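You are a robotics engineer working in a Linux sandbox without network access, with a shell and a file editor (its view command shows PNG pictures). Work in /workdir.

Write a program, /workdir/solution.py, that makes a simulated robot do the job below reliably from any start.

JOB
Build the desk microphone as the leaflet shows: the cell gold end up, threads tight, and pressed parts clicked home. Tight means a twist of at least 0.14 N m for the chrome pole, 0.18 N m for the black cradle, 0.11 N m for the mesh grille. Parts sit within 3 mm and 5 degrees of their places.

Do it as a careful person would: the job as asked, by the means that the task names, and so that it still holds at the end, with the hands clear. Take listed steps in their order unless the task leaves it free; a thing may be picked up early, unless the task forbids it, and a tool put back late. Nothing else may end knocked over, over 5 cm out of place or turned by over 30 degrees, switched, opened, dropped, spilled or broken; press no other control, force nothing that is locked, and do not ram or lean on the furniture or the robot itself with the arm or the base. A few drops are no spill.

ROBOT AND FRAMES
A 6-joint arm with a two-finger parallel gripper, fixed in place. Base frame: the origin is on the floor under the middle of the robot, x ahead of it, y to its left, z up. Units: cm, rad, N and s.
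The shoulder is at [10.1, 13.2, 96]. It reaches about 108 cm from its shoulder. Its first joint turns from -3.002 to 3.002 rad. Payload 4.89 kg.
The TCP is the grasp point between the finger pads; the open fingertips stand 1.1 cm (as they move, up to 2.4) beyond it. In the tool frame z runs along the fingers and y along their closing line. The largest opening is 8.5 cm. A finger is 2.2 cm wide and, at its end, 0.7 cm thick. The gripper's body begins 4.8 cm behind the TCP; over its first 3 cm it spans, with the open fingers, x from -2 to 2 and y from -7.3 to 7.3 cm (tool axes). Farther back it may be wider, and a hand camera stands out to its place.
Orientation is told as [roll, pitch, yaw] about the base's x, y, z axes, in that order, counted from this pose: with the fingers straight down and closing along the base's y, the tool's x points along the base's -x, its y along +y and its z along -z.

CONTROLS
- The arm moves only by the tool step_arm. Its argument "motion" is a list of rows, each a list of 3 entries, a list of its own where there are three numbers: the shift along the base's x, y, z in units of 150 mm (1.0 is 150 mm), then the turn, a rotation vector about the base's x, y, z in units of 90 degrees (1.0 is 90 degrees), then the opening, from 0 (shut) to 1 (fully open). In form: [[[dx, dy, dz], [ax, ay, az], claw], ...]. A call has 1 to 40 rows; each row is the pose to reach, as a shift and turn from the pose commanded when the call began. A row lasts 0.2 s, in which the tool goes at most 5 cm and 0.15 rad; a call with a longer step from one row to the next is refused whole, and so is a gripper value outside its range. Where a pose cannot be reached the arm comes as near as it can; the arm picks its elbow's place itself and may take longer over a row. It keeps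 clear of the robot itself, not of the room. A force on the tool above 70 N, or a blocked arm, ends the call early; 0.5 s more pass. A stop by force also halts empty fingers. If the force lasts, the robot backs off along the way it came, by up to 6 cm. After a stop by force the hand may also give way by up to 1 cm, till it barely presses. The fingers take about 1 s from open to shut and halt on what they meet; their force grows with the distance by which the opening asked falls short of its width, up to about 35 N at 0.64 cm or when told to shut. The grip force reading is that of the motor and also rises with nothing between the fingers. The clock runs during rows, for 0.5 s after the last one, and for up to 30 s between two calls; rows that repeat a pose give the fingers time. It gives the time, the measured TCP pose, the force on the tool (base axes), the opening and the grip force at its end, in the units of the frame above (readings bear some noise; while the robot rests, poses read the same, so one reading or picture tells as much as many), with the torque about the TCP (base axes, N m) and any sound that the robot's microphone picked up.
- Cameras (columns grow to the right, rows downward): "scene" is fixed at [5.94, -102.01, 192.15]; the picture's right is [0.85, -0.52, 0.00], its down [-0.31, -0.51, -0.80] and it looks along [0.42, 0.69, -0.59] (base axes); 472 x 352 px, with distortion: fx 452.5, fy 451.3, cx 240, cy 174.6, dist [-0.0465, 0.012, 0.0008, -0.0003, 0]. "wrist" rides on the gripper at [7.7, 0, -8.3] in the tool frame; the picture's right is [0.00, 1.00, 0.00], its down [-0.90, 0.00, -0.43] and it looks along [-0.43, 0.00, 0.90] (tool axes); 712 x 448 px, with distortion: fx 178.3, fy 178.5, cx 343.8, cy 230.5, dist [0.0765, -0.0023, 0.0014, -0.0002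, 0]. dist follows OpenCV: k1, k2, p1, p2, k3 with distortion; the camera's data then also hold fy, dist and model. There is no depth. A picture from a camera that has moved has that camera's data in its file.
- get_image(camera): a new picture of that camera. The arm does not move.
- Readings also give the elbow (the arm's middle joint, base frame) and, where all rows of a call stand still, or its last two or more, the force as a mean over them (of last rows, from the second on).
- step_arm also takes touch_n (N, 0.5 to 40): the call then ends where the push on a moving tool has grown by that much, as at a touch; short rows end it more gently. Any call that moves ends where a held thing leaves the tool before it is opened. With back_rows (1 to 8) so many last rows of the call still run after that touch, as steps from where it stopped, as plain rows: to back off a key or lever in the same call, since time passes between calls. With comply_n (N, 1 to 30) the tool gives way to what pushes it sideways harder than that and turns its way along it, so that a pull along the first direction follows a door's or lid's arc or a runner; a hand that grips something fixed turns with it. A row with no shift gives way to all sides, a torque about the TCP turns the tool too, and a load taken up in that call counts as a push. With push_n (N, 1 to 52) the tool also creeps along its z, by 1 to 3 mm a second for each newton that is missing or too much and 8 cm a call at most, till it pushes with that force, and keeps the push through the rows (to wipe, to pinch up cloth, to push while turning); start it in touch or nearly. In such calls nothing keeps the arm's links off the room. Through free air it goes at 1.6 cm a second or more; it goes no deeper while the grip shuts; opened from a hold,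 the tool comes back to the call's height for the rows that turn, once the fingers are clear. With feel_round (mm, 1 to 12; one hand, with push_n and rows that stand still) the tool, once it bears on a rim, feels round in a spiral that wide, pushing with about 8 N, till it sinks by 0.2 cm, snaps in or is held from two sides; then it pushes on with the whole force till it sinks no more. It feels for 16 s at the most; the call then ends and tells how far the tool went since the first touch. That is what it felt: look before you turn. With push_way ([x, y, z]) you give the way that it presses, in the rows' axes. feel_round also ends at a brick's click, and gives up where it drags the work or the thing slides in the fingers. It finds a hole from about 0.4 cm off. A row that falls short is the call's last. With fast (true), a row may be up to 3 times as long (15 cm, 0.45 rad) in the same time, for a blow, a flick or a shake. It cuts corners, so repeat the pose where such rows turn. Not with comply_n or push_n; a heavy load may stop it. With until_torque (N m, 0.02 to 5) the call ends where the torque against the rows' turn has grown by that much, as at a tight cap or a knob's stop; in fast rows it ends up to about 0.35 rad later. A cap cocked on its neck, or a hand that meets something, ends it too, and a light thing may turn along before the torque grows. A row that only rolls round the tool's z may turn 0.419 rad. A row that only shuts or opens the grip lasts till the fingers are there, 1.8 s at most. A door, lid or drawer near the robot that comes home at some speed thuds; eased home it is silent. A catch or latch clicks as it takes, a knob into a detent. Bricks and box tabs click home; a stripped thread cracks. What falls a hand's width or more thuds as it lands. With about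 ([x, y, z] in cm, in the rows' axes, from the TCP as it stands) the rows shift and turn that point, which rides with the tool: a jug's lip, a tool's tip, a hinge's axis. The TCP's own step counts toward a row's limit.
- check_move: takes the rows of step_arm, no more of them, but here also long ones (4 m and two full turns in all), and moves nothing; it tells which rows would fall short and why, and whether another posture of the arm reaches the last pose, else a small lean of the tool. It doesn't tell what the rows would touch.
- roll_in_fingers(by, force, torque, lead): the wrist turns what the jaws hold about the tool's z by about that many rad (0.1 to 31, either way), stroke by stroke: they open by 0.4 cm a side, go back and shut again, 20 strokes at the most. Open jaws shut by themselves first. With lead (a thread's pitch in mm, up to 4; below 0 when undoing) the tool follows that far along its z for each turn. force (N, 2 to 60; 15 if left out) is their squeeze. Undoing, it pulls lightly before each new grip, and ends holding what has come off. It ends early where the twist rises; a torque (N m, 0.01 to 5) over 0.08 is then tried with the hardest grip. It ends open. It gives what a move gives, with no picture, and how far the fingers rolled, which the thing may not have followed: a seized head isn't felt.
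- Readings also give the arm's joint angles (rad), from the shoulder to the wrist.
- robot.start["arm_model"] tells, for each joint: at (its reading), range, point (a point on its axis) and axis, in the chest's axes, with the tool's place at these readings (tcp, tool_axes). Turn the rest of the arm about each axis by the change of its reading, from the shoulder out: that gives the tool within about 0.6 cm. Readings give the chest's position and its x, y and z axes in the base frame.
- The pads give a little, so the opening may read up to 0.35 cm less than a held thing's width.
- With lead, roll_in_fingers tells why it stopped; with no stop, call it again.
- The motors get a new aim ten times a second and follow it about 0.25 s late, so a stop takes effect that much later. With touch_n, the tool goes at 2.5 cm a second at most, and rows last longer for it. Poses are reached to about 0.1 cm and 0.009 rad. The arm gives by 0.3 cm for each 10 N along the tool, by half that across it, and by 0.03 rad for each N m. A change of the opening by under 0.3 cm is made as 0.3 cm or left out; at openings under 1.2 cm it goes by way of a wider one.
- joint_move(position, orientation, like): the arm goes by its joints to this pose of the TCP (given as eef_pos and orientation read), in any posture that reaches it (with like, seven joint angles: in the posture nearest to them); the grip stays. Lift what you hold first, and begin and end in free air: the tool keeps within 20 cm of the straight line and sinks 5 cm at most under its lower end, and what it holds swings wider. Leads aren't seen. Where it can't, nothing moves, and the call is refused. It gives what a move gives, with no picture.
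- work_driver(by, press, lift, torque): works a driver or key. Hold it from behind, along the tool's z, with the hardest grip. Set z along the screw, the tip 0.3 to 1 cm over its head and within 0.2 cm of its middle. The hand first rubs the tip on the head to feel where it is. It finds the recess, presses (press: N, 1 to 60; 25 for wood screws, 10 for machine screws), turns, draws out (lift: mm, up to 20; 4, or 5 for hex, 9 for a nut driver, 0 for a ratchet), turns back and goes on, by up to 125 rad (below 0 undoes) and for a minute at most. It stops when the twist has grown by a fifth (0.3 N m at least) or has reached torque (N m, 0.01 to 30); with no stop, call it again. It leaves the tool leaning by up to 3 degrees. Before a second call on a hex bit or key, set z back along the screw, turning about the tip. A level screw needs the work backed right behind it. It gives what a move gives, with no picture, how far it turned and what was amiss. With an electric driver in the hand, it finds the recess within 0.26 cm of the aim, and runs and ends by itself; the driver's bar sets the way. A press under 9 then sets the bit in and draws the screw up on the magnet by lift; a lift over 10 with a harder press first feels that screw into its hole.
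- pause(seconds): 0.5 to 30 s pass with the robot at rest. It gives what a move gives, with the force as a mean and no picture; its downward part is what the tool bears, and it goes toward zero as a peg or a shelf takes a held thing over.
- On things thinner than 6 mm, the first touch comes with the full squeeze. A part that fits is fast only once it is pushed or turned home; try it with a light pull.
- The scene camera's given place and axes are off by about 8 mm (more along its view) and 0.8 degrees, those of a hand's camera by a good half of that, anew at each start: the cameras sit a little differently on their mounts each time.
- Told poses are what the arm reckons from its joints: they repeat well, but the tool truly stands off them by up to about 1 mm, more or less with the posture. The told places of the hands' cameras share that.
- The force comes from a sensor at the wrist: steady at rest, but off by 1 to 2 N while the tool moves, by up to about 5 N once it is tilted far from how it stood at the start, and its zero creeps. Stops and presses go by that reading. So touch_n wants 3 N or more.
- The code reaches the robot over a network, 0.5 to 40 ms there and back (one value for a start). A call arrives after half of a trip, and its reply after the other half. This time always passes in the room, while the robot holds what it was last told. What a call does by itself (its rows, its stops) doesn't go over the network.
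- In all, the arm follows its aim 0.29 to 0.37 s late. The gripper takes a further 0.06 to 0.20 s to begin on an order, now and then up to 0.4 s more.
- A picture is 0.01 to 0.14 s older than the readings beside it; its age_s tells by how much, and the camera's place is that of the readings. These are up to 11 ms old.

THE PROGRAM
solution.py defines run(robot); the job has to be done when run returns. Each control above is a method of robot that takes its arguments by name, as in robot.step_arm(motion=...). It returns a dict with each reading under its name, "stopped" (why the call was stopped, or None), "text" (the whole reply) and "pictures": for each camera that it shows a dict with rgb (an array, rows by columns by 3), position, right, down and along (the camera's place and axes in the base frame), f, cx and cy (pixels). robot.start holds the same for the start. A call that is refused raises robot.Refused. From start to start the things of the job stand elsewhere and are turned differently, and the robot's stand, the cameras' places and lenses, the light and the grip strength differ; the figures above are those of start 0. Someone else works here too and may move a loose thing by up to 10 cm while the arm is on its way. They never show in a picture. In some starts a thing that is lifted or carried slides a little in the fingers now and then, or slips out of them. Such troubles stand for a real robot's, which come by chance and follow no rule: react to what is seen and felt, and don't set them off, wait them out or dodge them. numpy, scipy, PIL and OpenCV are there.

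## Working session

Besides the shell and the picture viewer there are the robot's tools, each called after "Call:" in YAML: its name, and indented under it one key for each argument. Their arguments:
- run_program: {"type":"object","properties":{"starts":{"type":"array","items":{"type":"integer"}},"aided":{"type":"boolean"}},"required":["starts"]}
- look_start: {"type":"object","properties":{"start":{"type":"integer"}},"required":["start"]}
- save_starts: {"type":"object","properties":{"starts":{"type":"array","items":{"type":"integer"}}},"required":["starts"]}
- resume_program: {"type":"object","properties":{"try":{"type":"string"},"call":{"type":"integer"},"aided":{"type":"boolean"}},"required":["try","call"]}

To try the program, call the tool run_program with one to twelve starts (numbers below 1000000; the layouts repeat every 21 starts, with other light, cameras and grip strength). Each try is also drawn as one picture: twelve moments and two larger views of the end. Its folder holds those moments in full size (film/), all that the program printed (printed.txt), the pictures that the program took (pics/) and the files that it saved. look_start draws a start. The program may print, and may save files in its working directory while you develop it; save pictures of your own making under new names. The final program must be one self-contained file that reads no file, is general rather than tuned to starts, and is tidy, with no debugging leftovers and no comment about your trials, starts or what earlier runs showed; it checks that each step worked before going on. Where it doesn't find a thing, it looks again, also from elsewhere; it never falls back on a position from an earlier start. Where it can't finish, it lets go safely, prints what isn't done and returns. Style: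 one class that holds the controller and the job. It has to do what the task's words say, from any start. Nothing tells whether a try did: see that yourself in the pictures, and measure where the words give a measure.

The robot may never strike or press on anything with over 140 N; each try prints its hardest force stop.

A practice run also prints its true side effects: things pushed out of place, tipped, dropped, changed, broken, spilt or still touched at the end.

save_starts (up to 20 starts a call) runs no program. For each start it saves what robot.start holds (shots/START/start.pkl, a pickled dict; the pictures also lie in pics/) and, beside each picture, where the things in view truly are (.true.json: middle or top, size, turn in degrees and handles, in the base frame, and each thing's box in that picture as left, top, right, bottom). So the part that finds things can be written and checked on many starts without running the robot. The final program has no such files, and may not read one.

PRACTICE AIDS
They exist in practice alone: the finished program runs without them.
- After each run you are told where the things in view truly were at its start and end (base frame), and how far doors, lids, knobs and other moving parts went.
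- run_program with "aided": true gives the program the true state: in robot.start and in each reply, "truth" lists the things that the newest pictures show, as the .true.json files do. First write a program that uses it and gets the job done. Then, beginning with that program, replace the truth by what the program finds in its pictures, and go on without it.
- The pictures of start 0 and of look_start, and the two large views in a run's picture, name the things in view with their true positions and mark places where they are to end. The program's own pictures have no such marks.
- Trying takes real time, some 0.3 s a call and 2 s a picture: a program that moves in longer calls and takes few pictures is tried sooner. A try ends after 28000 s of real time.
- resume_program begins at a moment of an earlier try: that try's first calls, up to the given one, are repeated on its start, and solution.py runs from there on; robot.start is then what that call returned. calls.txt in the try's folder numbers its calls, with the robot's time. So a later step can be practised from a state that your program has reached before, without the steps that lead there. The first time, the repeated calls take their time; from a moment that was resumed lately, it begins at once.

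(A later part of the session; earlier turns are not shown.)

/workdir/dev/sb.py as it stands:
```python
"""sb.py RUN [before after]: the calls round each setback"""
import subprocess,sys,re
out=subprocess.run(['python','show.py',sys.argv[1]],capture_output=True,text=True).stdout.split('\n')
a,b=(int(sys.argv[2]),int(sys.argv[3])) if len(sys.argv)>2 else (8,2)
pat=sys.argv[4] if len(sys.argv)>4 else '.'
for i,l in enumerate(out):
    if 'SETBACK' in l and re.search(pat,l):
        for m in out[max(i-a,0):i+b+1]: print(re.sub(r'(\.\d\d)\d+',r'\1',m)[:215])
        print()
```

Call:
run_program:
  starts: [158,159,160,161,162,163,164,165,166]
  aided: true

```text
start 158: the program ran to its end; ended at 2228 s after 818 calls; force stops 0; side effects: none; picture: runs/039_start158/film.png
truly, at the start (base frame, cm): round stand base middle [78.2, 10.6, 81.7], turned 14.0 degrees; red damping ring middle [85.2, -10.0, 80.4], turned -109.0 degrees; green cell middle [78.9, -2.2, 82.5], turned -27.0 degrees; chrome pole middle [71.5, -9.9, 81.1], turned -50.0 degrees; black cradle middle [74.6, 24.2, 82.1], turned -74.0 degrees; microphone barrel middle [69.8, 41.4, 81.9], turned -31.0 degrees; gold topped capsule middle [73.3, 32.2, 81.5], turned -21.0 degrees; mesh grille middle [82.5, 32.7, 82.1], turned 97.0 degrees; pop shield middle [77.9, -17.7, 92.1], turned -1.0 degrees
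truly, at the end (base frame, cm): round stand base middle [78.3, 10.6, 81.7], turned 13.0 degrees; red damping ring middle [78.3, 10.5, 88.7], turned -101.0 degrees; chrome pole middle [78.3, 10.6, 86.2], turned -33.0 degrees; black cradle middle [78.3, 10.6, 91.2], turned 50.0 degrees; microphone barrel middle [78.3, 10.6, 95.2], turned -92.0 degrees; mesh grille middle [78.3, 10.6, 100.6], turned -4.0 degrees; pop shield middle [83.6, 11.8, 93.1], turned 13.0 degrees
truly, parts that move: top sideboard drawer slides from 0 (shut) to 308 (open) mm: 0 at the start, 0 to 0 on the way, 0 at the end; left sideboard door turns from 0 (shut) to 108 (open) degrees: 0 at the start, 0 to 0 on the way, 0 at the end
grille: the grille has slipped
shield: the shield has slipped
The microphone is built.
pics 145 cpu 319 MB 365

start 159: the program ran to its end; ended at 2308 s after 842 calls; force stops 0; side effects: mk shield is still touched; picture: runs/039_start159/film.png
truly, at the start (base frame, cm): round stand base middle [78.8, 9.8, 81.7], turned -77.0 degrees; red damping ring middle [72.7, 31.1, 80.4], turned -56.0 degrees; green cell middle [75.2, -7.4, 82.5], turned 120.0 degrees; chrome pole middle [85.3, -7.8, 81.1], turned 79.0 degrees; black cradle middle [73.2, 44.1, 82.1], turned -47.0 degrees; microphone barrel middle [81.2, 35.3, 81.9], turned -154.0 degrees; gold topped capsule middle [70.5, 22.4, 81.5], turned -177.0 degrees; mesh grille middle [80.4, 25.7, 82.1], turned 91.0 degrees; pop shield middle [74.0, -23.0, 92.1], turned 0.0 degrees; oak parts block middle [74.0, -17.8, 81.1], turned -90.0 degrees
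truly, at the end (base frame, cm): round stand base middle [76.4, 8.9, 81.7], turned -97.0 degrees; red damping ring middle [76.5, 8.8, 88.7], turned -83.0 degrees; chrome pole middle [76.4, 8.9, 86.2], turned 87.0 degrees; black cradle middle [76.4, 8.9, 91.2], turned 43.0 degrees; microphone barrel middle [76.4, 8.9, 95.2], turned 130.0 degrees; mesh grille middle [76.4, 8.9, 100.6], turned 38.0 degrees; pop shield middle [78.5, 12.3, 95.8], turned -86.0 degrees; leaflet middle [100.2, 12.8, 93.3], turned -91.0 degrees; pencil middle [97.3, -13.4, 88.9], turned -29.0 degrees; oak parts block middle [74.0, -17.8, 81.1], turned -90.0 degrees; pen middle [97.6, -16.5, 87.5], turned 29.0 degrees; marker pen middle [100.3, -13.3, 87.1], turned 17.0 degrees; pen middle [102.5, -13.6, 87.5], turned -152.0 degrees; pen pot middle [100.1, -15.0, 84.9], turned -90.0 degrees; pen middle [99.9, -17.8, 87.5], turned 91.0 degrees; pencil middle [102.8, -16.5, 88.9], turned 150.0 degrees
truly, parts that move: top sideboard drawer slides from 0 (shut) to 308 (open) mm: 0 at the start, 0 to 0 on the way, 0 at the end; left sideboard door turns from 0 (shut) to 108 (open) degrees: 0 at the start, 0 to 0 on the way, 0 at the end
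capsule: the capsule does not go in
grille: the grille has slipped
shield: the shield has slipped
shield: the base is not where it was
shield: there is no clear way
shield: there is no clear way
shield: there is no clear way
shield: there is no clear way
shield: there is no clear way
shield: there is no clear way
while retiring: there is no clear way
while retiring: there is no clear way
while retiring: there is no clear way
Not done: shield.
pics 154 cpu 249 MB 364

start 160: the program ran to its end; ended at 2437 s after 863 calls; force stops 0; side effects: none; picture: runs/039_start160/film.png
truly, at the start (base frame, cm): round stand base middle [80.4, 16.4, 81.7], turned -91.0 degrees; red damping ring middle [88.3, -7.1, 80.4], turned 33.0 degrees; green cell middle [83.4, -2.9, 82.5], turned 77.0 degrees; chrome pole middle [82.5, 6.6, 81.1], turned 3.0 degrees; black cradle middle [72.6, 38.5, 82.1], turned -101.0 degrees; microphone barrel middle [82.7, 44.5, 81.9], turned -123.0 degrees; gold topped capsule middle [74.1, 48.2, 81.5], turned 19.0 degrees; mesh grille middle [80.0, 35.0, 82.6], turned -94.0 degrees; pop shield middle [73.9, -9.2, 92.1], turned -17.0 degrees
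truly, at the end (base frame, cm): round stand base middle [80.4, 16.5, 81.7], turned -91.0 degrees; red damping ring middle [80.4, 16.5, 88.7], turned -6.0 degrees; chrome pole middle [80.4, 16.5, 86.2], turned 102.0 degrees; black cradle middle [80.4, 16.5, 91.2], turned 31.0 degrees; microphone barrel middle [80.4, 16.5, 95.2], turned -81.0 degrees; mesh grille middle [80.4, 16.5, 100.6], turned 51.0 degrees; pop shield middle [80.3, 11.0, 93.1], turned -90.0 degrees; oak parts block middle [74.9, -3.9, 81.1], turned -112.0 degrees
truly, parts that move: top sideboard drawer slides from 0 (shut) to 308 (open) mm: 0 at the start, 0 to 0 on the way, 0 at the end; left sideboard door turns from 0 (shut) to 108 (open) degrees: 0 at the start, 0 to 0 on the way, 0 at the end
pole: the pole has slipped
capsule: the capsule has slipped
shield: the shield has slipped
The microphone is built.
pics 163 cpu 285 MB 365

start 161: the program ran to its end; ended at 2112 s after 762 calls; force stops 0; side effects: none; picture: runs/039_start161/film.png
truly, at the start (base frame, cm): round stand base middle [83.0, 7.5, 81.7], turned -94.0 degrees; red damping ring middle [90.7, -6.8, 80.5], turned 75.0 degrees; green cell middle [81.9, -5.9, 82.5], turned 68.0 degrees; chrome pole middle [84.0, -5.8, 81.1], turned -24.0 degrees; black cradle middle [85.0, 32.8, 82.1], turned -153.0 degrees; microphone barrel middle [79.9, 41.8, 81.9], turned -28.0 degrees; gold topped capsule middle [82.3, 25.4, 81.5], turned -152.0 degrees; mesh grille middle [89.6, 22.1, 82.1], turned -91.0 degrees; pop shield middle [78.7, -22.7, 92.1], turned -7.0 degrees
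truly, at the end (base frame, cm): round stand base middle [79.8, 14.3, 81.7], turned -92.0 degrees; red damping ring middle [79.8, 14.2, 88.7], turned 67.0 degrees; chrome pole middle [79.8, 14.3, 86.2], turned 60.0 degrees; black cradle middle [79.8, 14.3, 91.2], turned -23.0 degrees; microphone barrel middle [79.8, 14.3, 95.2], turned -94.0 degrees; mesh grille middle [79.8, 14.3, 100.6], turned 150.0 degrees; pop shield middle [79.6, 8.8, 93.1], turned 87.0 degrees
truly, parts that move: top sideboard drawer slides from 0 (shut) to 308 (open) mm: 0 at the start, 0 to 0 on the way, 0 at the end; left sideboard door turns from 0 (shut) to 108 (open) degrees: 0 at the start, 0 to 0 on the way, 0 at the end
pole: the base is not where it was
pole: the pole has slipped
grille: the grille has slipped
The microphone is built.
pics 142 cpu 256 MB 364

start 162: the program ran to its end; ended at 2684 s after 980 calls; force stops 0; side effects: pens pencil5 was pushed out of place; picture: runs/039_start162/film.png
truly, at the start (base frame, cm): round stand base middle [80.9, 6.4, 81.7], turned -90.0 degrees; red damping ring middle [83.0, -8.3, 80.4], turned 162.0 degrees; green cell middle [92.3, -19.0, 82.5], turned -164.0 degrees; chrome pole middle [87.9, -19.8, 81.1], turned 82.0 degrees; black cradle middle [79.0, 25.9, 82.1], turned -102.0 degrees; microphone barrel middle [80.9, 35.3, 81.9], turned 72.0 degrees; gold topped capsule middle [74.1, 17.3, 81.5], turned -45.0 degrees; mesh grille middle [82.7, 18.3, 82.1], turned 25.0 degrees; pop shield middle [74.1, -16.8, 92.1], turned 6.0 degrees; oak parts block middle [73.6, -11.7, 81.1], turned -84.0 degrees
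truly, at the end (base frame, cm): round stand base middle [81.0, 6.5, 81.7], turned -90.0 degrees; red damping ring middle [81.1, 6.5, 88.7], turned 159.0 degrees; chrome pole middle [81.0, 6.5, 86.2], turned 85.0 degrees; black cradle middle [81.0, 6.5, 91.2], turned -9.0 degrees; microphone barrel middle [81.0, 6.5, 95.2], turned 156.0 degrees; mesh grille middle [81.0, 6.5, 100.6], turned -42.0 degrees; pop shield middle [81.0, 1.0, 93.1], turned -90.0 degrees; oak parts block middle [73.5, -11.7, 81.1], turned -84.0 degrees
truly, parts that move: top sideboard drawer slides from 0 (shut) to 308 (open) mm: 0 at the start, 0 to 0 on the way, 0 at the end; left sideboard door turns from 0 (shut) to 108 (open) degrees: 0 at the start, 0 to 0 on the way, 0 at the end
ring: the ring has slipped
barrel: the barrel has slipped
cell: the cell has slipped
grille: the grille has slipped
shield: the shield has slipped
The microphone is built.
pics 196 cpu 376 MB 365

start 163: the program ran to its end; ended at 1662 s after 619 calls; force stops 0; side effects: none; picture: runs/039_start163/film.png
truly, at the start (base frame, cm): round stand base middle [89.0, 5.5, 81.7], turned -100.0 degrees; red damping ring middle [91.4, -26.0, 80.4], turned -103.0 degrees; green cell middle [80.4, -7.6, 82.5], turned 6.0 degrees; chrome pole middle [91.0, -13.7, 81.1], turned -74.0 degrees; black cradle middle [82.0, 19.6, 82.1], turned -103.0 degrees; microphone barrel middle [93.1, 24.9, 84.3], turned -65.0 degrees; gold topped capsule middle [87.0, 30.4, 81.5], turned -52.0 degrees; mesh grille middle [91.1, 18.5, 82.6], turned -95.0 degrees; pop shield middle [83.6, -26.1, 92.1], turned -4.0 degrees
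truly, at the end (base frame, cm): round stand base middle [89.0, 5.3, 81.7], turned -101.0 degrees; red damping ring middle [89.0, 5.3, 88.7], turned -84.0 degrees; green cell middle [80.4, -7.6, 82.5], turned 6.0 degrees; chrome pole middle [89.0, 5.3, 86.2], turned -89.0 degrees; black cradle middle [89.0, 5.3, 91.2], turned 22.0 degrees; microphone barrel middle [105.4, 34.7, 81.9], turned 5.0 degrees; gold topped capsule middle [84.9, 30.9, 81.5], turned -43.0 degrees; mesh grille middle [91.1, 18.5, 82.6], turned -95.0 degrees; pop shield middle [83.6, -26.1, 92.1], turned -4.0 degrees
truly, parts that move: top sideboard drawer slides from 0 (shut) to 308 (open) mm: 0 at the start, 0 to 0 on the way, 0 at the end; left sideboard door turns from 0 (shut) to 108 (open) degrees: 0 at the start, 0 to 0 on the way, 0 at the end
ring: the ring has slipped
barrel: the barrel has slipped
barrel: the barrel cannot be got at
barrel: the barrel cannot be got at
barrel: the barrel cannot be got at
barrel: the barrel cannot be got at
barrel: the barrel cannot be got at
barrel: the barrel cannot be got at
barrel: the barrel cannot be got at
Not done: barrel, cell, capsule, grille, shield.
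pics 163 cpu 340 MB 365

start 164: the program ran to its end; ended at 2125 s after 790 calls; force stops 0; side effects: none; picture: runs/039_start164/film.png
truly, at the start (base frame, cm): round stand base middle [47.6, 63.9, 81.7], turned -54.0 degrees; red damping ring middle [55.6, 46.9, 80.4], turned -125.0 degrees; green cell middle [72.8, 54.1, 82.5], turned 90.0 degrees; chrome pole middle [60.9, 37.2, 81.1], turned -91.0 degrees; black cradle middle [40.2, 75.3, 82.1], turned -28.0 degrees; microphone barrel middle [34.6, 83.4, 81.9], turned 9.0 degrees; gold topped capsule middle [28.4, 73.2, 81.5], turned 14.0 degrees; mesh grille middle [23.6, 82.7, 82.1], turned 87.0 degrees; pop shield middle [69.4, 46.7, 92.1], turned 61.0 degrees
truly, at the end (base frame, cm): round stand base middle [47.7, 64.1, 81.7], turned -55.0 degrees; red damping ring middle [47.6, 64.1, 88.7], turned -128.0 degrees; chrome pole middle [47.7, 64.1, 86.2], turned -100.0 degrees; black cradle middle [47.7, 64.1, 91.2], turned 97.0 degrees; microphone barrel middle [47.7, 64.1, 95.2], turned -22.0 degrees; mesh grille middle [47.7, 64.1, 100.6], turned 69.0 degrees; pop shield middle [50.9, 59.6, 93.1], turned 125.0 degrees
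truly, parts that move: top sideboard drawer slides from 0 (shut) to 308 (open) mm: 0 at the start, 0 to 0 on the way, 0 at the end; left sideboard door turns from 0 (shut) to 108 (open) degrees: 0 at the start, 0 to 0 on the way, 0 at the end
cell: the cell has slipped
capsule: the capsule has slipped
The microphone is built.
pics 140 cpu 233 MB 366

start 165: the program ran to its end; ended at 2129 s after 814 calls; force stops 0; side effects: none; picture: runs/039_start165/film.png
truly, at the start (base frame, cm): round stand base middle [89.0, 12.6, 81.7], turned -154.0 degrees; red damping ring middle [82.5, 0.0, 80.4], turned 7.0 degrees; green cell middle [94.6, -10.9, 82.5], turned -169.0 degrees; chrome pole middle [95.0, -2.4, 81.1], turned -106.0 degrees; black cradle middle [84.0, 26.4, 82.1], turned -179.0 degrees; microphone barrel middle [84.2, 43.0, 81.9], turned -114.0 degrees; gold topped capsule middle [83.2, 34.4, 81.5], turned 139.0 degrees; mesh grille middle [93.5, 27.8, 82.6], turned -87.0 degrees; pop shield middle [87.8, -13.7, 92.1], turned 0.0 degrees
truly, at the end (base frame, cm): round stand base middle [89.0, 12.6, 81.7], turned -154.0 degrees; red damping ring middle [89.1, 12.6, 88.7], turned 6.0 degrees; chrome pole middle [89.0, 12.6, 86.2], turned 5.0 degrees; black cradle middle [89.0, 12.6, 91.2], turned 2.0 degrees; microphone barrel middle [89.0, 12.6, 95.2], turned -144.0 degrees; mesh grille middle [89.0, 12.6, 100.6], turned 62.0 degrees; pop shield middle [84.1, 10.2, 93.1], turned 26.0 degrees
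truly, parts that move: top sideboard drawer slides from 0 (shut) to 308 (open) mm: 0 at the start, 0 to 0 on the way, 0 at the end; left sideboard door turns from 0 (shut) to 108 (open) degrees: 0 at the start, 0 to 0 on the way, 0 at the end
cradle: the cradle has slipped
shield: the shield has slipped
The microphone is built.
pics 149 cpu 222 MB 365

start 166: the program ran to its end; ended at 2392 s after 915 calls; force stops 0; side effects: mk capsule on the floor; picture: runs/039_start166/film.png
truly, at the start (base frame, cm): round stand base middle [89.6, 11.0, 81.7], turned -79.0 degrees; red damping ring middle [95.3, -7.2, 80.4], turned -36.0 degrees; green cell middle [94.6, -15.5, 82.5], turned -96.0 degrees; chrome pole middle [87.7, -2.8, 81.1], turned -36.0 degrees; black cradle middle [83.5, 25.8, 82.1], turned -111.0 degrees; microphone barrel middle [82.9, 42.2, 81.9], turned -123.0 degrees; gold topped capsule middle [88.9, 35.1, 81.5], turned 168.0 degrees; mesh grille middle [92.2, 28.8, 82.1], turned 15.0 degrees; pop shield middle [88.6, -19.1, 92.1], turned 9.0 degrees
truly, at the end (base frame, cm): round stand base middle [89.6, 11.0, 81.7], turned -79.0 degrees; red damping ring middle [89.7, 11.0, 88.7], turned -44.0 degrees; green cell middle [89.6, 11.0, 98.0], turned -115.0 degrees; chrome pole middle [89.6, 11.0, 86.2], turned 162.0 degrees; black cradle middle [89.6, 11.0, 91.2], turned 23.0 degrees; microphone barrel middle [89.6, 11.0, 95.2], turned -133.0 degrees; gold topped capsule middle [59.4, 63.9, 1.4], turned 111.0 degrees; mesh grille middle [92.2, 28.8, 82.1], turned 15.0 degrees; pop shield middle [88.6, -19.1, 92.1], turned 9.0 degrees
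truly, parts that move: top sideboard drawer slides from 0 (shut) to 308 (open) mm: 0 at the start, 0 to 0 on the way, 0 at the end; left sideboard door turns from 0 (shut) to 108 (open) degrees: 0 at the start, 0 to 0 on the way, 0 at the end; right sideboard door turns from 0 (shut) to 108 (open) degrees: 0 at the start, 0 to 0 on the way, 0 at the end
pole: the pole has slipped
cradle: the cradle has slipped
barrel: the barrel has slipped
capsule: the capsule has slipped
capsule: the capsule is not where it was
capsule: the capsule is not where it was
capsule: the capsule is not where it was
capsule: the capsule is not where it was
capsule: the capsule is not where it was
capsule: the capsule is not where it was
capsule: the capsule is not where it was
Not done: capsule, grille, shield.
pics 236 cpu 450 MB 365
```

```bash
cd /workdir/dev; head -c 300 ../solution.py >/dev/null; wc -l ../solution.py ../src/*; python sb.py 039_start159 8 14 "shield has slipped" | cut -c1-230; python sb.py 039_start159 6 0 "base is not" | cut -c1-230
```

```text
  1693 ../solution.py
   156 ../src/a_geom.py
    83 ../src/b_arm.py
    85 ../src/b_shapes.py
   109 ../src/c_cam.py
   218 ../src/d_fit.py
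   247 ../src/e_plan.py
   725 ../src/f_job.py
  3316 total
766 er/fetch_shield/take/close_on/settle/glide 4  t2091 [ 71.14 -24.59  89.1 ] q6 -1.17 F [-0.2, 1.6, 0.3] Tz -0.1 w 3.31 
767 er/fetch_shield/take/close_on/feel_towards 15 touch_n=4 t2094 [ 73.33 -23.47  85.78] q6 -1.14 F [-0.1, 1.1, 0.2] Tz -0.04 w 3.31 
768 eld)/offer/fetch_shield/take/close_on/grip 1  t2096 [ 73.38 -23.39  85.76] q6 -1.13 F [-0.5, 1.1, 0.7] Tz -0.06 w 1.6 
769 (shield)/offer/fetch_shield/take/glide 6  t2098 [ 73.34 -23.41  88.81] q6 -1.14 F [-0.1, 1.3, 0.2] Tz -0.07 w 1.6 
770 (shield)/offer/travel 14  t2102 [82.16 -2.38 89.79] q6 -2.37 F [0.0, 0.2, -1.6] Tz 0.01 w 1.6 
771 (shield)/offer/travel 1  t2103 [82.14 -2.38 89.78] q6 -2.37 F [-0.3, -0.4, -1.4] Tz -0.02 w 2.43 
772 (shield)/offer/travel 2  t2104 [82.14 -2.38 89.78] q6 -2.37 F [-0.6, 0.2, -1.3] Tz -0.03 w 2.43 
773 (shield)/offer/travel 1  t2105 [82.14 -2.38 89.78] q6 -2.37 F [-0.2, 0.1, -1.2] Tz 0.0 w 0.0 
773 (shield)/offer/travel SETBACK ('the shield has slipped',)
774 (shield)/survey/tour/travel 23  t2111 [ 71.2    9.84 107.64] q6 -1.00 F [0.0, -0.1, -0.1] Tz 0.02 w 8.47 
775 (shield)/survey/tour/travel 13  t2115 [ 62.94  18.99 107.67] q6 0.10 F [0.1, 0.8, 1.3] Tz -0.05 w 8.47 
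777 (shield)/survey/tour/travel 21  t2120 [ 77.27  43.28 112.06] q6 0.60 F [0.0, -0.6, 1.1] Tz 0.05 w 8.47 
779 (shield)/survey/tour/travel 12  t2123 [ 77.69  39.25 109.79] q6 1.56 F [0.2, -0.3, 0.2] Tz 0.01 w 8.47 
781 (shield)/survey/tour/travel 13  t2126 [ 78.94  34.02 108.16] q6 0.27 F [-0.2, -0.2, 0.1] Tz 0.01 w 8.47 
783 (shield)/survey/tour/travel 11  t2129 [ 77.24  17.97 112.07] q6 0.07 F [-0.1, 0.0, 0.5] Tz 0.01 w 8.47 
785 (shield)/survey/tour/travel 12  t2133 [ 81.35  -2.16 109.82] q6 -0.20 F [0.4, -0.2, 0.4] Tz 0.0 w 8.47 
787 (shield)/survey/tour/travel 9  t2135 [ 77.05 -13.33 112.07] q6 -0.58 F [0.1, -0.2, 0.6] Tz 0.03 w 8.47 
789 (shield)/survey/tour/travel 12  t2138 [ 78.1  -15.86 109.79] q6 -1.61 F [0.3, -0.4, 0.3] Tz 0.01 w 8.47 
790 (shield)/survey/take_stock/refit FIT leaflet moved [ 1.1 -0.1  0. ] 0.0deg err None tilt None col 0.76 lin 0.51 area 51989
790 (shield)/survey/take_stock/refit FIT base moved [-0.7 -0.3  0. ] 0.0deg err [-0.9 -1.2  0. ] tilt 0 col 2.73 lin 0.51 area 13422
790 (shield)/survey/take_stock/refit FIT fern moved [-0.6 -1.8  0. ] 0.0deg err None tilt None col 2.28 lin 0.36 area 10630
790 (shield)/survey/take_stock/refit FIT books moved [-3.3  4.6  0. ] 0.4deg err None tilt None col 2.78 lin 0.00 area 14331
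790 (shield)/survey/take_stock/refit FIT pen pot moved [0.3 0.  0. ] 0.0deg err None tilt None col 0.38 lin 0.47 area 2057

827 er/fetch_shield/take/close_on/feel_towards 12 touch_n=4 t2282 [86.25  4.03 83.62] q6 -0.99 F [0.1, -1.1, 3.4] Tz -0.15 w 3.31 
828 eld)/offer/fetch_shield/take/close_on/grip 1  t2283 [86.17  4.01 83.53] q6 -0.99 F [-0.4, -1.3, 1.0] Tz 0.01 w 1.75 
829 (shield)/offer/fetch_shield/take/glide 6  t2285 [86.17  3.99 86.52] q6 -0.99 F [-1.2, -2.0, 0.6] Tz 0.04 w 1.63 
830 (shield)/offer/travel 20  t2290 [80.6   2.18 90.56] q6 -2.52 F [-0.1, 1.6, -2.3] Tz 0.03 w 1.52 
831 (shield)/offer/confirm/refit FIT base moved [-1.   1.3  0. ] 0.0deg err [23.7  7.4  0. ] tilt 0 col 1.13 lin 0.20 area 4645
831 (shield)/offer/confirm/refit FIT base moved [-16.    1.2   0. ] 0.0deg err [8.7 7.3 0. ] tilt 0 col 2.10 lin 0.24 area 5166
831 (shield)/offer/confirm SETBACK ('the base is not where it was',)
```

View /workdir/runs/039_start159/film.png

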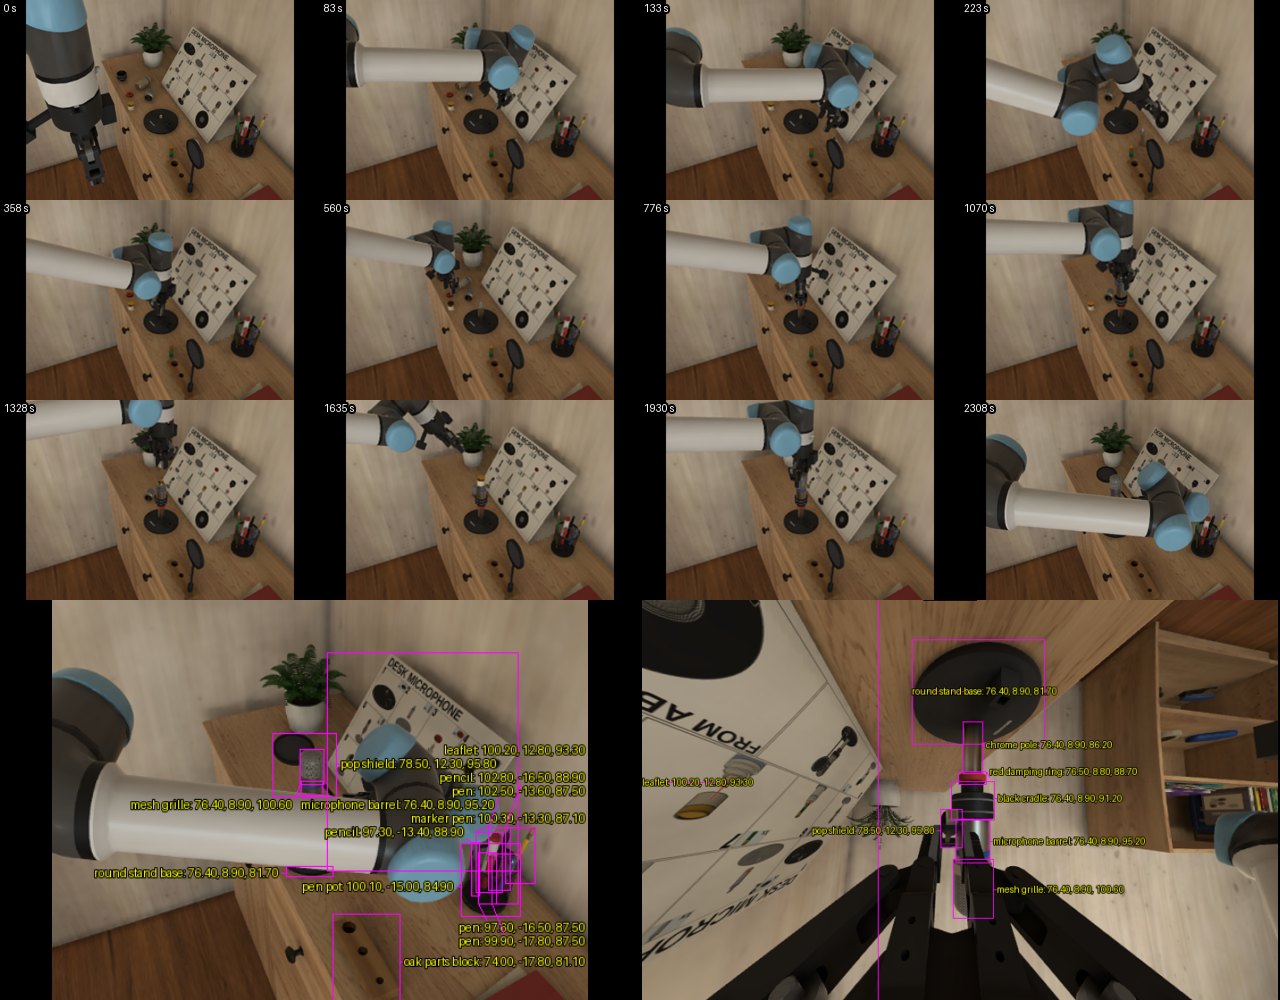

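```bash
cd /workdir; cat mk.sh; wc -l src/*; grep -n "def \|^class " src/f_job.py
```

```text
#!/bin/bash
# mk.sh [dev [experiment.py]] : builds solution.py
cd /workdir; cat src/[a-z]_*.py > solution.py
if [ "$1" = dev ]; then [ -n "$2" ] && cat "$2" >> solution.py; cat dev/wrap.py >> solution.py; fi
python -c "import ast;ast.parse(open('/workdir/solution.py').read())" && wc -l solution.py
  156 src/a_geom.py
   83 src/b_arm.py
   85 src/b_shapes.py
  109 src/c_cam.py
  218 src/d_fit.py
  247 src/e_plan.py
  725 src/f_job.py
 1623 total
15:def plain_to_see(name, found, bar=2.2):
20:class Setback(Exception):
28:class MicrophoneBuilder:
31:    def __init__(self, robot):
46:    def tool(self):
49:    def move(self, poses, still=3, **options):
73:    def follow(self, poses, rows=20, **options):
77:    def glide(self, goal):
80:    def settle(self, goal):
86:    def feel_towards(self, goal, slow=1.5, force=4):
92:    def press(self, force):
97:    def ease(self):
101:    def rolled(self, angle, step):
107:    def grip(self, opening):
111:    def obstacles(self, *but):
114:    def peril(self, points):
118:    def travel(self, goal, opening=None, avoid=()):
124:        def clearance(tools):
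130:        def risk(tools):
142:    def look(self, is_top=None):
151:    def before_leaflet(self, points):
155:    def screens(self, *but):
160:    def find_leaflet(self):
178:    def tour(self, offset):
189:    def survey(self, name):
203:    def take_stock(self, views, skipped):
222:    def others(self, name):
225:    def sightings(self, name, views, spots):
237:    def locate(self, name, views):
253:    def put(self, name, at):
259:    def forget(self, name):
263:    def doubt(self, name, weight):
267:    def refit(self, name, views, shift, yaw=.05):
272:    def confirm(self, name):
279:    def overhead(self, at, height):
284:    def look_down(self, at, height):
294:    def examine(self, name):
309:    def study(self, point, away):
327:    def make_out(self, name, views):
351:    def inspect(self, name):
367:    def measure_shield(self, shift):
376:    def find_socket(self):
392:    def approach(self, name, hold):
396:    def close_on(self, name, hold):
411:    def let_go(self):
416:    def take(self, name, at, holds):
428:    def set_down(self, goal, height=LIFT):
438:    def whim(self, count):
442:    def free_spots(self, name):
452:    def plan_standing(self, name, solids):
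464:    def plan_laying(self, name, solids):
474:    def plan_moving(self, name, solids):
482:    def shift(self, name):
492:    def fetch(self, name):
505:    def plan_shield(self, at):
509:    def fetch_shield(self):
528:    def rise(self):
532:    def over_seat(self):
537:    def overlap(self, name):
541:    def sweep(self, name, hold):
551:    def feel_round(self):
555:    def screw(self, name, angle):
559:    def snug(self, name, zero):
567:    def engage(self, name, stroke):
584:    def offer(self, name):
603:    def tighten(self, name):
623:    def gauge(self, name, force=0):
640:    def fix(self, name):
661:    def back_off(self):
679:    def assemble(self, name):
698:    def retire(self):
708:    def build(self):
724:def run(robot):
```

```bash
cd /workdir; sed -n 1,390p src/f_job.py
```

```text
# ---------------------------------------------------------------- the job

CAMERA = np.array([7.7, 0.0, -8.2])
# The camera's place in the leaflet's frame, and the hand's yaw and pitch in degrees.
VIEWPOINTS = [(-48, 6, 28, 0, 45), (-32, 32, 38, -10, 15), (-24, 34, 38, -70, 0), (-26, 22, 37, 0, -5), (-32, 5, 38, 0, 15),
              (-26, -15, 38, 0, 0), (-32, -28, 38, 10, 15), (-24, -36, 38, 70, 0)]
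SEARCH_ORDER = [('base', 'fern', 'books', 'cradle', 'capsule', 'ring'), ('shield', 'pen pot', 'block', 'barrel', 'grille', 'cell', 'pole')]
SHIELD_PITCHES = (38, 41, 45, 50, 55, 60, 66, 72)
ATTEMPTS = 8
DOWN = [0, 0, -1]


def plain_to_see(name, found, bar=2.2):
    """Whether a fit shows the thing; the microphone's parts have to show their lines as well as their colours."""
    return found.quality > bar and found.lines > .22 if name in ('base', *PARTS) else found.colour > .3


class Setback(Exception):
    """A step has not gone as planned."""


# Pictures that show too little can also leave a search without any result.
TROUBLES = Setback, ValueError, LookupError


class MicrophoneBuilder:
    """Drives the arm and builds the microphone, part by part."""

    def __init__(self, robot):
        self.robot, self.reply, self.rng = robot, robot.start, np.random.default_rng(0)
        self.opening = OPEN
        self.mount = np.eye(4)                          # the hand camera's offset from its told place
        self.top, self.walls = None, []
        self.things, self.built = {}, []
        self.leads = {}                                 # other places for each thing that has not been seen from close up
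        self.doubts = []                                # parts, spots where they were sought in vain, and how much that counts
        self.stands = []                                # the poses in which the block holds the shield
        self.held, self.hold, self.gripped = None, None, 0    # the part in the hand, the tool's pose in its frame, the opening on it
        self.offered, self.clicked, self.setbacks = False, False, 0    # how it stands with the part whose turn it is

    # ------------------------------------------------------------ moving

    @property
    def tool(self):
        return pose(self.reply['eef_pos'], Rotation.from_euler('xyz', self.reply['orientation']).as_matrix() @ hand_axes(0))

    def move(self, poses, still=3, **options):
        """Goes through tool poses in one call. Tells whether a touch or twist that was asked for has ended it."""
        tool, poses = self.tool, np.array([*poses] + [poses[-1]] * still)
        rows = zip((poses[:, :3, 3] - tool[:3, 3]) / 15, rotation_between(tool, poses) / (np.pi / 2))
        was_free = 'leant' not in self.reply['text']
        try:
            self.reply = self.robot.step_arm(motion=[[shift.tolist(), swing.tolist(), self.opening / OPEN] for shift, swing in rows], **options)
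        except self.robot.Refused as refusal:
            raise Setback(f'a move was refused: {refusal}')
        stop = self.reply['stopped'] or ''
        self.clicked |= self.offered and 'snap' in self.reply['text']
        if self.held and ('left the tool' in stop or self.reply['opening'] < self.gripped - .45):
            name, self.reply = self.held, self.robot.pause(seconds=.5)
            self.gripped = self.reply['opening']
            if self.gripped < self.opening + .3:
                self.offered, self.held = self.over_seat(), None
                self.forget(name)
            raise Setback(f'the {name} has slipped')
        if stop and (not options or 'blocked' in stop) or was_free and 'leant' in self.reply['text']:
            raise Setback(stop or 'the arm has met something')
        if not options and length((poses[-1] - self.tool)[:3, 3]) > 1:
            raise Setback('the arm has fallen short')
        return bool(stop)

    def follow(self, poses, rows=20, **options):
        """Goes through any number of poses, until something asked for ends it."""
        return any(self.move(poses[k:k + rows], **options) for k in range(0, len(poses), rows))

    def glide(self, goal):
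        self.follow(straight(self.tool, goal, 1.5))

    def settle(self, goal):
        """Goes to a pose close by and takes up what the play in the joints leaves of the move."""
        for _ in range(3):
            if length((goal - self.tool)[:3, 3]) > .04 or length((goal - self.tool)[:3, 2]) > .007:
                self.glide(goal)

    def feel_towards(self, goal, slow=1.5, force=4):
        """Goes straight to a pose, the last stretch slowly, and tells whether a touch has ended it."""
        way = (goal - self.tool)[:3, 3]
        near = shifted(goal, -unit(way) * min(slow, length(way)))
        return self.follow(np.r_[straight(self.tool, near, .45), straight(near, goal, .15)], 37, touch_n=force)

    def press(self, force):
        """Pushes slowly down on what the tool bears on, until the force is reached."""
        self.move(straight(self.tool, shifted(self.tool, -2.5 * Z), .07), touch_n=force)
        self.ease()

    def ease(self):
        """Lets the tool just bear on what is under it."""
        self.move([self.tool], 8, push_n=1.5, push_way=DOWN)

    def rolled(self, angle, step):
        """The poses, in stretches that suit a call, by which the tool turns about its own axis."""
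        count = int(abs(angle) / step) + 1
        for rows in np.array_split(np.arange(count), int(abs(angle) / min(2.4, 34 * step)) + 1):
            yield self.tool @ pose(0 * Z, about(Z, angle / count * np.arange(1, len(rows) + 1)))

    def grip(self, opening):
        self.opening = opening
        self.move([self.tool], 0)

    def obstacles(self, *but):
        return self.walls + [one for name, at in self.things.items() if name not in but for one in placed(SHAPES[name].bulk, at)]

    def peril(self, points):
        """How likely a part that is let fall from each point is to roll off the top."""
        return np.exp(distance([(*self.top[:3], 99)], points) / (2 + .4 * np.maximum(points[..., 2] - TABLE, 0)))

    def travel(self, goal, opening=None, avoid=()):
        """Goes to a pose through free air, setting the opening on the way. Room is left for a held part to slide."""
        solids, opening = self.obstacles(self.held) + list(avoid), self.opening if opening is None else opening
        widest = min(max(self.reply['opening'], opening), OPEN)
        load = carry(np.linalg.inv(self.hold), SHAPES[self.held].faces[::12, :3]) if self.held else jaw_space(widest)

        def clearance(tools):
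            gaps = room(tools, widest, solids + [solid(TABLE * Z, 300, .3)], load)
            if self.held:
                return np.minimum(gaps, np.maximum(distance(solids, carry(tools, load) - SLIDE * Z).min(-1) + 1.6, 1))
            return gaps

        def risk(tools):
            places = carry(tools, load.mean(0)[None])
            return np.sum(.05 + .015 * (places[..., 2] - TABLE) + self.peril(places))

        poses = route(self.tool, goal, clearance, 0 if self.held else TABLE + 12, self.rng, risk if self.held else None)
        if poses is None:
            raise Setback('there is no clear way')
        self.opening = opening
        self.follow(poses)

    # ------------------------------------------------------------ looking

    def look(self, is_top=None):
        picture = self.robot.get_image(camera='wrist')['pictures']['wrist']
        told = pose(picture['position'], np.column_stack([picture[key] for key in ('right', 'down', 'along')]))
        view = SimpleNamespace(rgb=picture['rgb'], told=told, at=told @ self.mount, dist=[float(k) for k in picture['dist']],
                               lens=[float(picture[key]) for key in ('f', 'fy', 'cx', 'cy')], tool=self.tool, opening=self.reply['opening'])
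        mask_hand(view, .15)
        develop(view, is_top or self.before_leaflet)
        return view

    def before_leaflet(self, points):
        ahead, aside, _ = carry(np.linalg.inv(self.things['leaflet']), points).T
        return (ahead > -29) & (ahead < -10) & (abs(aside) < 45)

    def screens(self, *but):
        """The solids that may hide something in a picture."""
        things = {**self.things, self.held: self.tool @ np.linalg.inv(self.hold)} if self.held else self.things
        return [one for name, at in things.items() if name not in but for one in placed(SHAPES[name].solids, at)]

    def find_leaflet(self):
        """Looks for the leaflet, which stands behind the parts, first where the room's camera is aimed."""
        camera = self.robot.start['pictures']['scene']
        aim = camera['position'] + (TABLE - camera['position'][2]) / camera['along'][2] * np.array(camera['along'])
        for swing in (0, .3, -.3, .7, -.7):
            spot = SHOULDER + about(Z, swing) @ (aim - SHOULDER)
            bearing = heading(spot - SHOULDER)
            self.travel(pose(SHOULDER + about(Z, bearing) @ [55, 0, 26], hand_axes(bearing, .45)), OPEN)
            view = self.look(lambda points: length(points - spot) < 25)
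            spots = spots_on(pose(spot, about(Z, bearing)) @ pose(20 * X), 30, 45, 2)
            poses = pose(spots[:, None], about(Z, bearing + np.arange(-.7, .7, .08))).reshape(-1, 4, 4)
            found = max(search([view], SHAPES['leaflet'], poses, []), key=lambda found: found.quality * found.area ** .2)
            found = fit([view], SHAPES['leaflet'], found.at, on_top(.7, .05))
            if found.colour > .4 and found.lines > .25:
                self.things['leaflet'] = found.at
                return
        raise Setback('the leaflet is not to be seen')

    def tour(self, offset):
        """Pictures of the whole top, taken from above everything on it."""
        leaflet, views = self.things['leaflet'], []
        for *place, yaw, pitch in VIEWPOINTS:
            tool = leaflet @ pose(place + offset, hand_axes(yaw * DEGREE, pitch * DEGREE)) @ pose(-CAMERA)
            while joints_for(tool)[2] < .35:
                tool = shifted(tool, unit((SHOULDER - tool[:3, 3]) * [1, 1, 0]))
            self.travel(tool, OPEN, [solid(leaflet @ pose(-12 * X), 22, 24.5, 90)] * bool(views))
            views.append(self.look())
        return views

    def survey(self, name):
        """Finds the top and everything on it but a part that may be on the base, and looks from elsewhere for what is missing."""
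        if 'leaflet' not in self.things:
            self.find_leaflet()
        skipped = [name] * (self.offered and name != 'shield')
        for offset in np.roll([[0, 0, 0], [4, 9, 0], [-3, -9, 0]], max(self.setbacks - 1, 0), 0):
            self.take_stock(self.tour(offset), skipped)
            if all(part in self.things or part in skipped for part in ('base', *PARTS)):
                return
        for needed in ('base', name):
            if needed not in (*self.things, *skipped):
                self.setbacks += ATTEMPTS // 3
                raise Setback(f'the {needed} is not to be seen')

    def take_stock(self, views, skipped):
        self.put('leaflet', self.refit('leaflet', views, .8).at)
        at, depth, width, _ = self.top = self.top or find_top(views, self.things['leaflet'])
        self.walls = [solid(at @ pose((depth + 20) * X), 20, 200, 200)] + [solid(at @ pose(side * (width + 19) * Y), 200, 200, 20) for side in (-1, 1)]
        sure = [name for name in self.things if name not in ('leaflet', *self.built, *skipped) and plain_to_see(name, self.refit(name, views, .2))]
        for name in [name for name in ('base', *PARTS) if name in self.things and name not in (*sure, *self.built)]:
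            self.forget(name)
        for names in SEARCH_ORDER:
            for name in names:
                if name not in (*sure, *self.built, *skipped):
                    self.locate(name, views)
            small = {name: at for name, at in self.things.items() if name == 'base' or name in PARTS}
            self.mount = calibrated(views, small, self.mount)
            for view in views:
                view.at = view.told @ self.mount
                mask_hand(view, .1)
            for name in [name for name in self.things if name not in self.built]:
                self.put(name, self.refit(name, views, .2).at)

    def others(self, name):
        return {other: at for other, at in self.things.items() if other != name}

    def sightings(self, name, views, spots):
        """Places over spots of the top where the pictures may show a thing, the likeliest first."""
        body, others = SHAPES[name], self.others(name)
        views, frames = [explained(view, others) for view in views], ground(spots, others if name in ROUND else {})
        fits = search(views, body, candidates(views, name, frames, self.obstacles(name)), self.screens(name), 12 + 4 * self.setbacks)
        fits, places = sorted(fits, key=lambda found: -found.quality * found.area ** .2), []
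        while fits and fits[0].quality > 1.2:
            near = [length(middle(body, found.at) - middle(body, fits[0].at)) < 3 + body.height / 3 for found in fits]
            places.append(max(compress(fits, near), key=lambda found: found.score).at)
            fits = list(compress(fits, np.logical_not(near)))
        return places

    def locate(self, name, views):
        """Searches the whole top for a thing. Other places where it might be are kept as leads."""
        body, (at, depth, width, _) = SHAPES[name], self.top
        spots = spots_on(at, depth, width - 5, max(.6, body.radius / 4))
        if name == 'block' and 'shield' in self.things and upright(self.things['shield']):
            spots = spots[length(spots - self.things['shield'][:3, 3]) < 7]
        places = self.sightings(name, views, spots)
        ranks = [rank + sum(weight for part, spot, weight in self.doubts if part == name and length(middle(body, at) - spot) < 4)
                 for rank, at in enumerate(places)]
        places = [places[k] for k in np.argsort(ranks)]
        if places:
            found = fit(views, body, places[0], on_top(.3 + body.radius / 50, .05), self.screens())
            if name in PARTS or plain_to_see(name, found):
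                self.put(name, found.at)
                self.leads[name] = places[1:3]

    def put(self, name, at):
        """Notes where a thing is; what is built goes with the base."""
        self.things[name] = at
        if name == 'base':
            self.things.update({part: at @ seat(part) for part in self.built})

    def forget(self, name):
        for lost in [name] + self.built * (name == 'base'):
            del self.things[lost]

    def doubt(self, name, weight):
        """Forgets where a part is, and sets that place back by so many ranks in the searches to come."""
        self.doubts.append((name, middle(SHAPES[name], self.things.pop(name)), weight))

    def refit(self, name, views, shift, yaw=.05):
        at = self.things[name]
        round_and_upright = name not in ('shield', 'block', 'books', 'leaflet') and abs(at[2, 2]) > .95
        return fit(views, SHAPES[name], at, on_top(shift, 0 if round_and_upright else yaw), self.screens(name))

    def confirm(self, name):
        """Makes sure by one more picture that a thing has not been moved."""
        views = [self.look()]
        here, near = self.refit(name, views, .04, .005), self.refit(name, views, .4)
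        if not plain_to_see(name, here) or here.score < .62 * near.score:
            raise Setback(f'the {name} is not where it was')

    def overhead(self, at, height):
        """Poses of the tool all round an axis, so high over its foot, leaning as little as the reach allows."""
        leans = turn(np.outer(np.arange(0, .5, .04), unit(np.cross(at[:3, 3] - SHOULDER, Z) * [1, 1, 0])))
        return first_in_reach(pose(at[:3, 3] + height * Z, leans @ hand_axes(heading(at[:3, 3])))) @ spins(24)

    def look_down(self, at, height):
        """Pictures of a standing thing from two opposite sides, which cancels the camera's errors."""
        tools, views = self.overhead(at, height + 4), []
        gaps, rolls = np.minimum(room(tools, OPEN, self.obstacles()), 2), joints_for(tools)[:, 5]
        first = np.argmax(np.minimum(gaps, np.roll(gaps, 12)) - .1 * abs(abs(rolls) - np.pi / 2) - .01 * abs(rolls - joints_for(self.tool)[5]))
        for tool in tools[[first, first - 12]]:
            self.travel(tool, OPEN)
            views.append(self.look())
        return views

    def examine(self, name):
        """Measures the axis of the base with what is built on it, and with the next part if that has been offered."""
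        names = [self.built] + [self.built + [name]] * (self.offered and name != 'shield')
        for _ in range(3):
            base = self.things['base']
            views = self.look_down(base, stack(names[-1]).height)
            fits = max(([fit([view], stack(parts), base, on_top(.15, 0), self.screens('base', *names[-1]), 400) for view in views]
                        for parts in names), key=lambda pair: sum(found.score for found in pair))
            if not all(plain_to_see('base', found) for found in fits):
                break
            self.put('base', np.mean([found.at for found in fits], 0))
            if length((self.things['base'] - base)[:3, 3]) < .35:
                return
        raise Setback('the base is not where it was')

    def study(self, point, away):
        """Slanting pictures of a point from up to three sides that lie far apart, or none if there is no room."""
        for further, pitch in [*product((0, 3, 7, 12), (.6, .4)), *product((3, 12, 20), (.85, .6))]:
            tools = drawn_back(pose(point) @ spins(24) @ pose(0 * Z, hand_axes(0, pitch)), away + further)
            tools = tools[room(tools, 6, self.obstacles(), jaw_space(6)) > 1.2]
            if len(tools) > 2:
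                break
        else:
            return []
        sides = tools[:, :3, 2] * [1, 1, 0]
        apart = length(sides[:, None] - sides) ** .5
        trio = np.unravel_index(np.argmax(apart[:, :, None] + apart[:, None] + apart), apart.shape + (len(tools),))
        views = []
        for tool in sorted(tools[list(set(trio))], key=lambda tool: joints_for(tool)[5]):
            self.travel(tool, 6)
            views.append(self.look())
        return views

    def make_out(self, name, views):
        """The pose of a part at or near its noted place as pictures from close up show it, or None.

        It rests flat on its ground, unless there is something to prop it up. The shield may rest in any way.
        """
        body, screens = SHAPES[name], self.screens(name)
        spots = spots_on(pose((*middle(body, self.things[name])[:2], TABLE)), 11, 11, .6)
        flat = [fit(views, body, at, on_top(.2, .05), screens) for at in [self.things[name], *self.sightings(name, views, spots)[:2]]]
        starts = [found.at for found in flat if name == 'shield' or gap(body, found.at, self.obstacles(name)) < .5]
        if name == 'shield':
            flat, starts = [], [at @ pose(0 * Z, about(Z, roll)) for at in starts for roll in (0, -.7, .7)]
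        for size in (1, .5):
            propped = [fit(views, body, at, size * freedoms(.4 * np.eye(3), .15 * np.eye(3)), screens, rounds=14) for at in starts]
            starts = [found.at for found in propped]
        behind = shrunk(placed(SHAPES['leaflet'].bulk, self.things['leaflet']), 1)
        filled = self.screens(name, 'leaflet') + behind + [solid((TABLE - 9.3) * Z, 300, 9)]
        views, best, best_worth = [explained(view, self.others(name)) for view in views], None, 0
        for share, found in [*product([1], flat), *product([.85], propped)]:
            if plain_to_see(name, found, 3) and gap(body, found.at, filled) > -.4:
                found = verdict([marks(view, body, found.at, screens, 300, self.rng) for view in views], found.at)
                if share * found.score * found.lines ** 2 > best_worth:
                    best, best_worth = found.at, share * found.score * found.lines ** 2
        return best

    def inspect(self, name):
        """Looks at a part from close up. Where it has been moved it is followed, and where it is not there, so are the other leads."""
        body, leads = SHAPES[name], [self.things[name], *self.leads.pop(name, [])]
        for _ in range(5):
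            self.things[name] = leads.pop(0)
            spot = middle(body, self.things[name])
            views = self.study(spot, 7)
            at = self.make_out(name, views) if views else None
            if at is not None and length(middle(body, at) - spot) < 3:
                return self.put(name, at)
            self.doubt(name, 9 if at is None else 1.5)
            leads[:0] = [at] * (at is not None)
            if not leads:
                break
        raise Setback(f'the {name} is not where it was')

    def measure_shield(self, shift):
        """Measures the standing shield from above."""
        found = self.refit('shield', self.look_down(self.things['shield'], SHAPES['shield'].height), shift)
        if not plain_to_see('shield', found):
            if not self.clicked:
                self.doubt('shield', 9)
            raise Setback('the shield is not where it was')
        return found.at

    def find_socket(self):
        """Finds which way the base is turned."""
        body, base = SHAPES['socket'], self.things['base']
        views, screens = self.study(base[:3, 3] + 2 * Z, 15), self.screens()
        if not views:
            raise Setback('there is no room to look at the base')
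        base = max(base @ spins(90), key=lambda at: verdict([marks(view, body, at, screens, 200, self.rng) for view in views], at, 1.5).quality)
        views += self.study(carry(base, SOCKET + 2.5 * Z[None])[0], 7)
        found = fit(views, body, base, on_top(0, .02), screens, 400)
        if not plain_to_see('base', found):
            raise Setback('the socket is not to be seen')
        self.put('base', found.at)
        self.leads.pop('base', None)

    # ------------------------------------------------------------ taking and setting down
```

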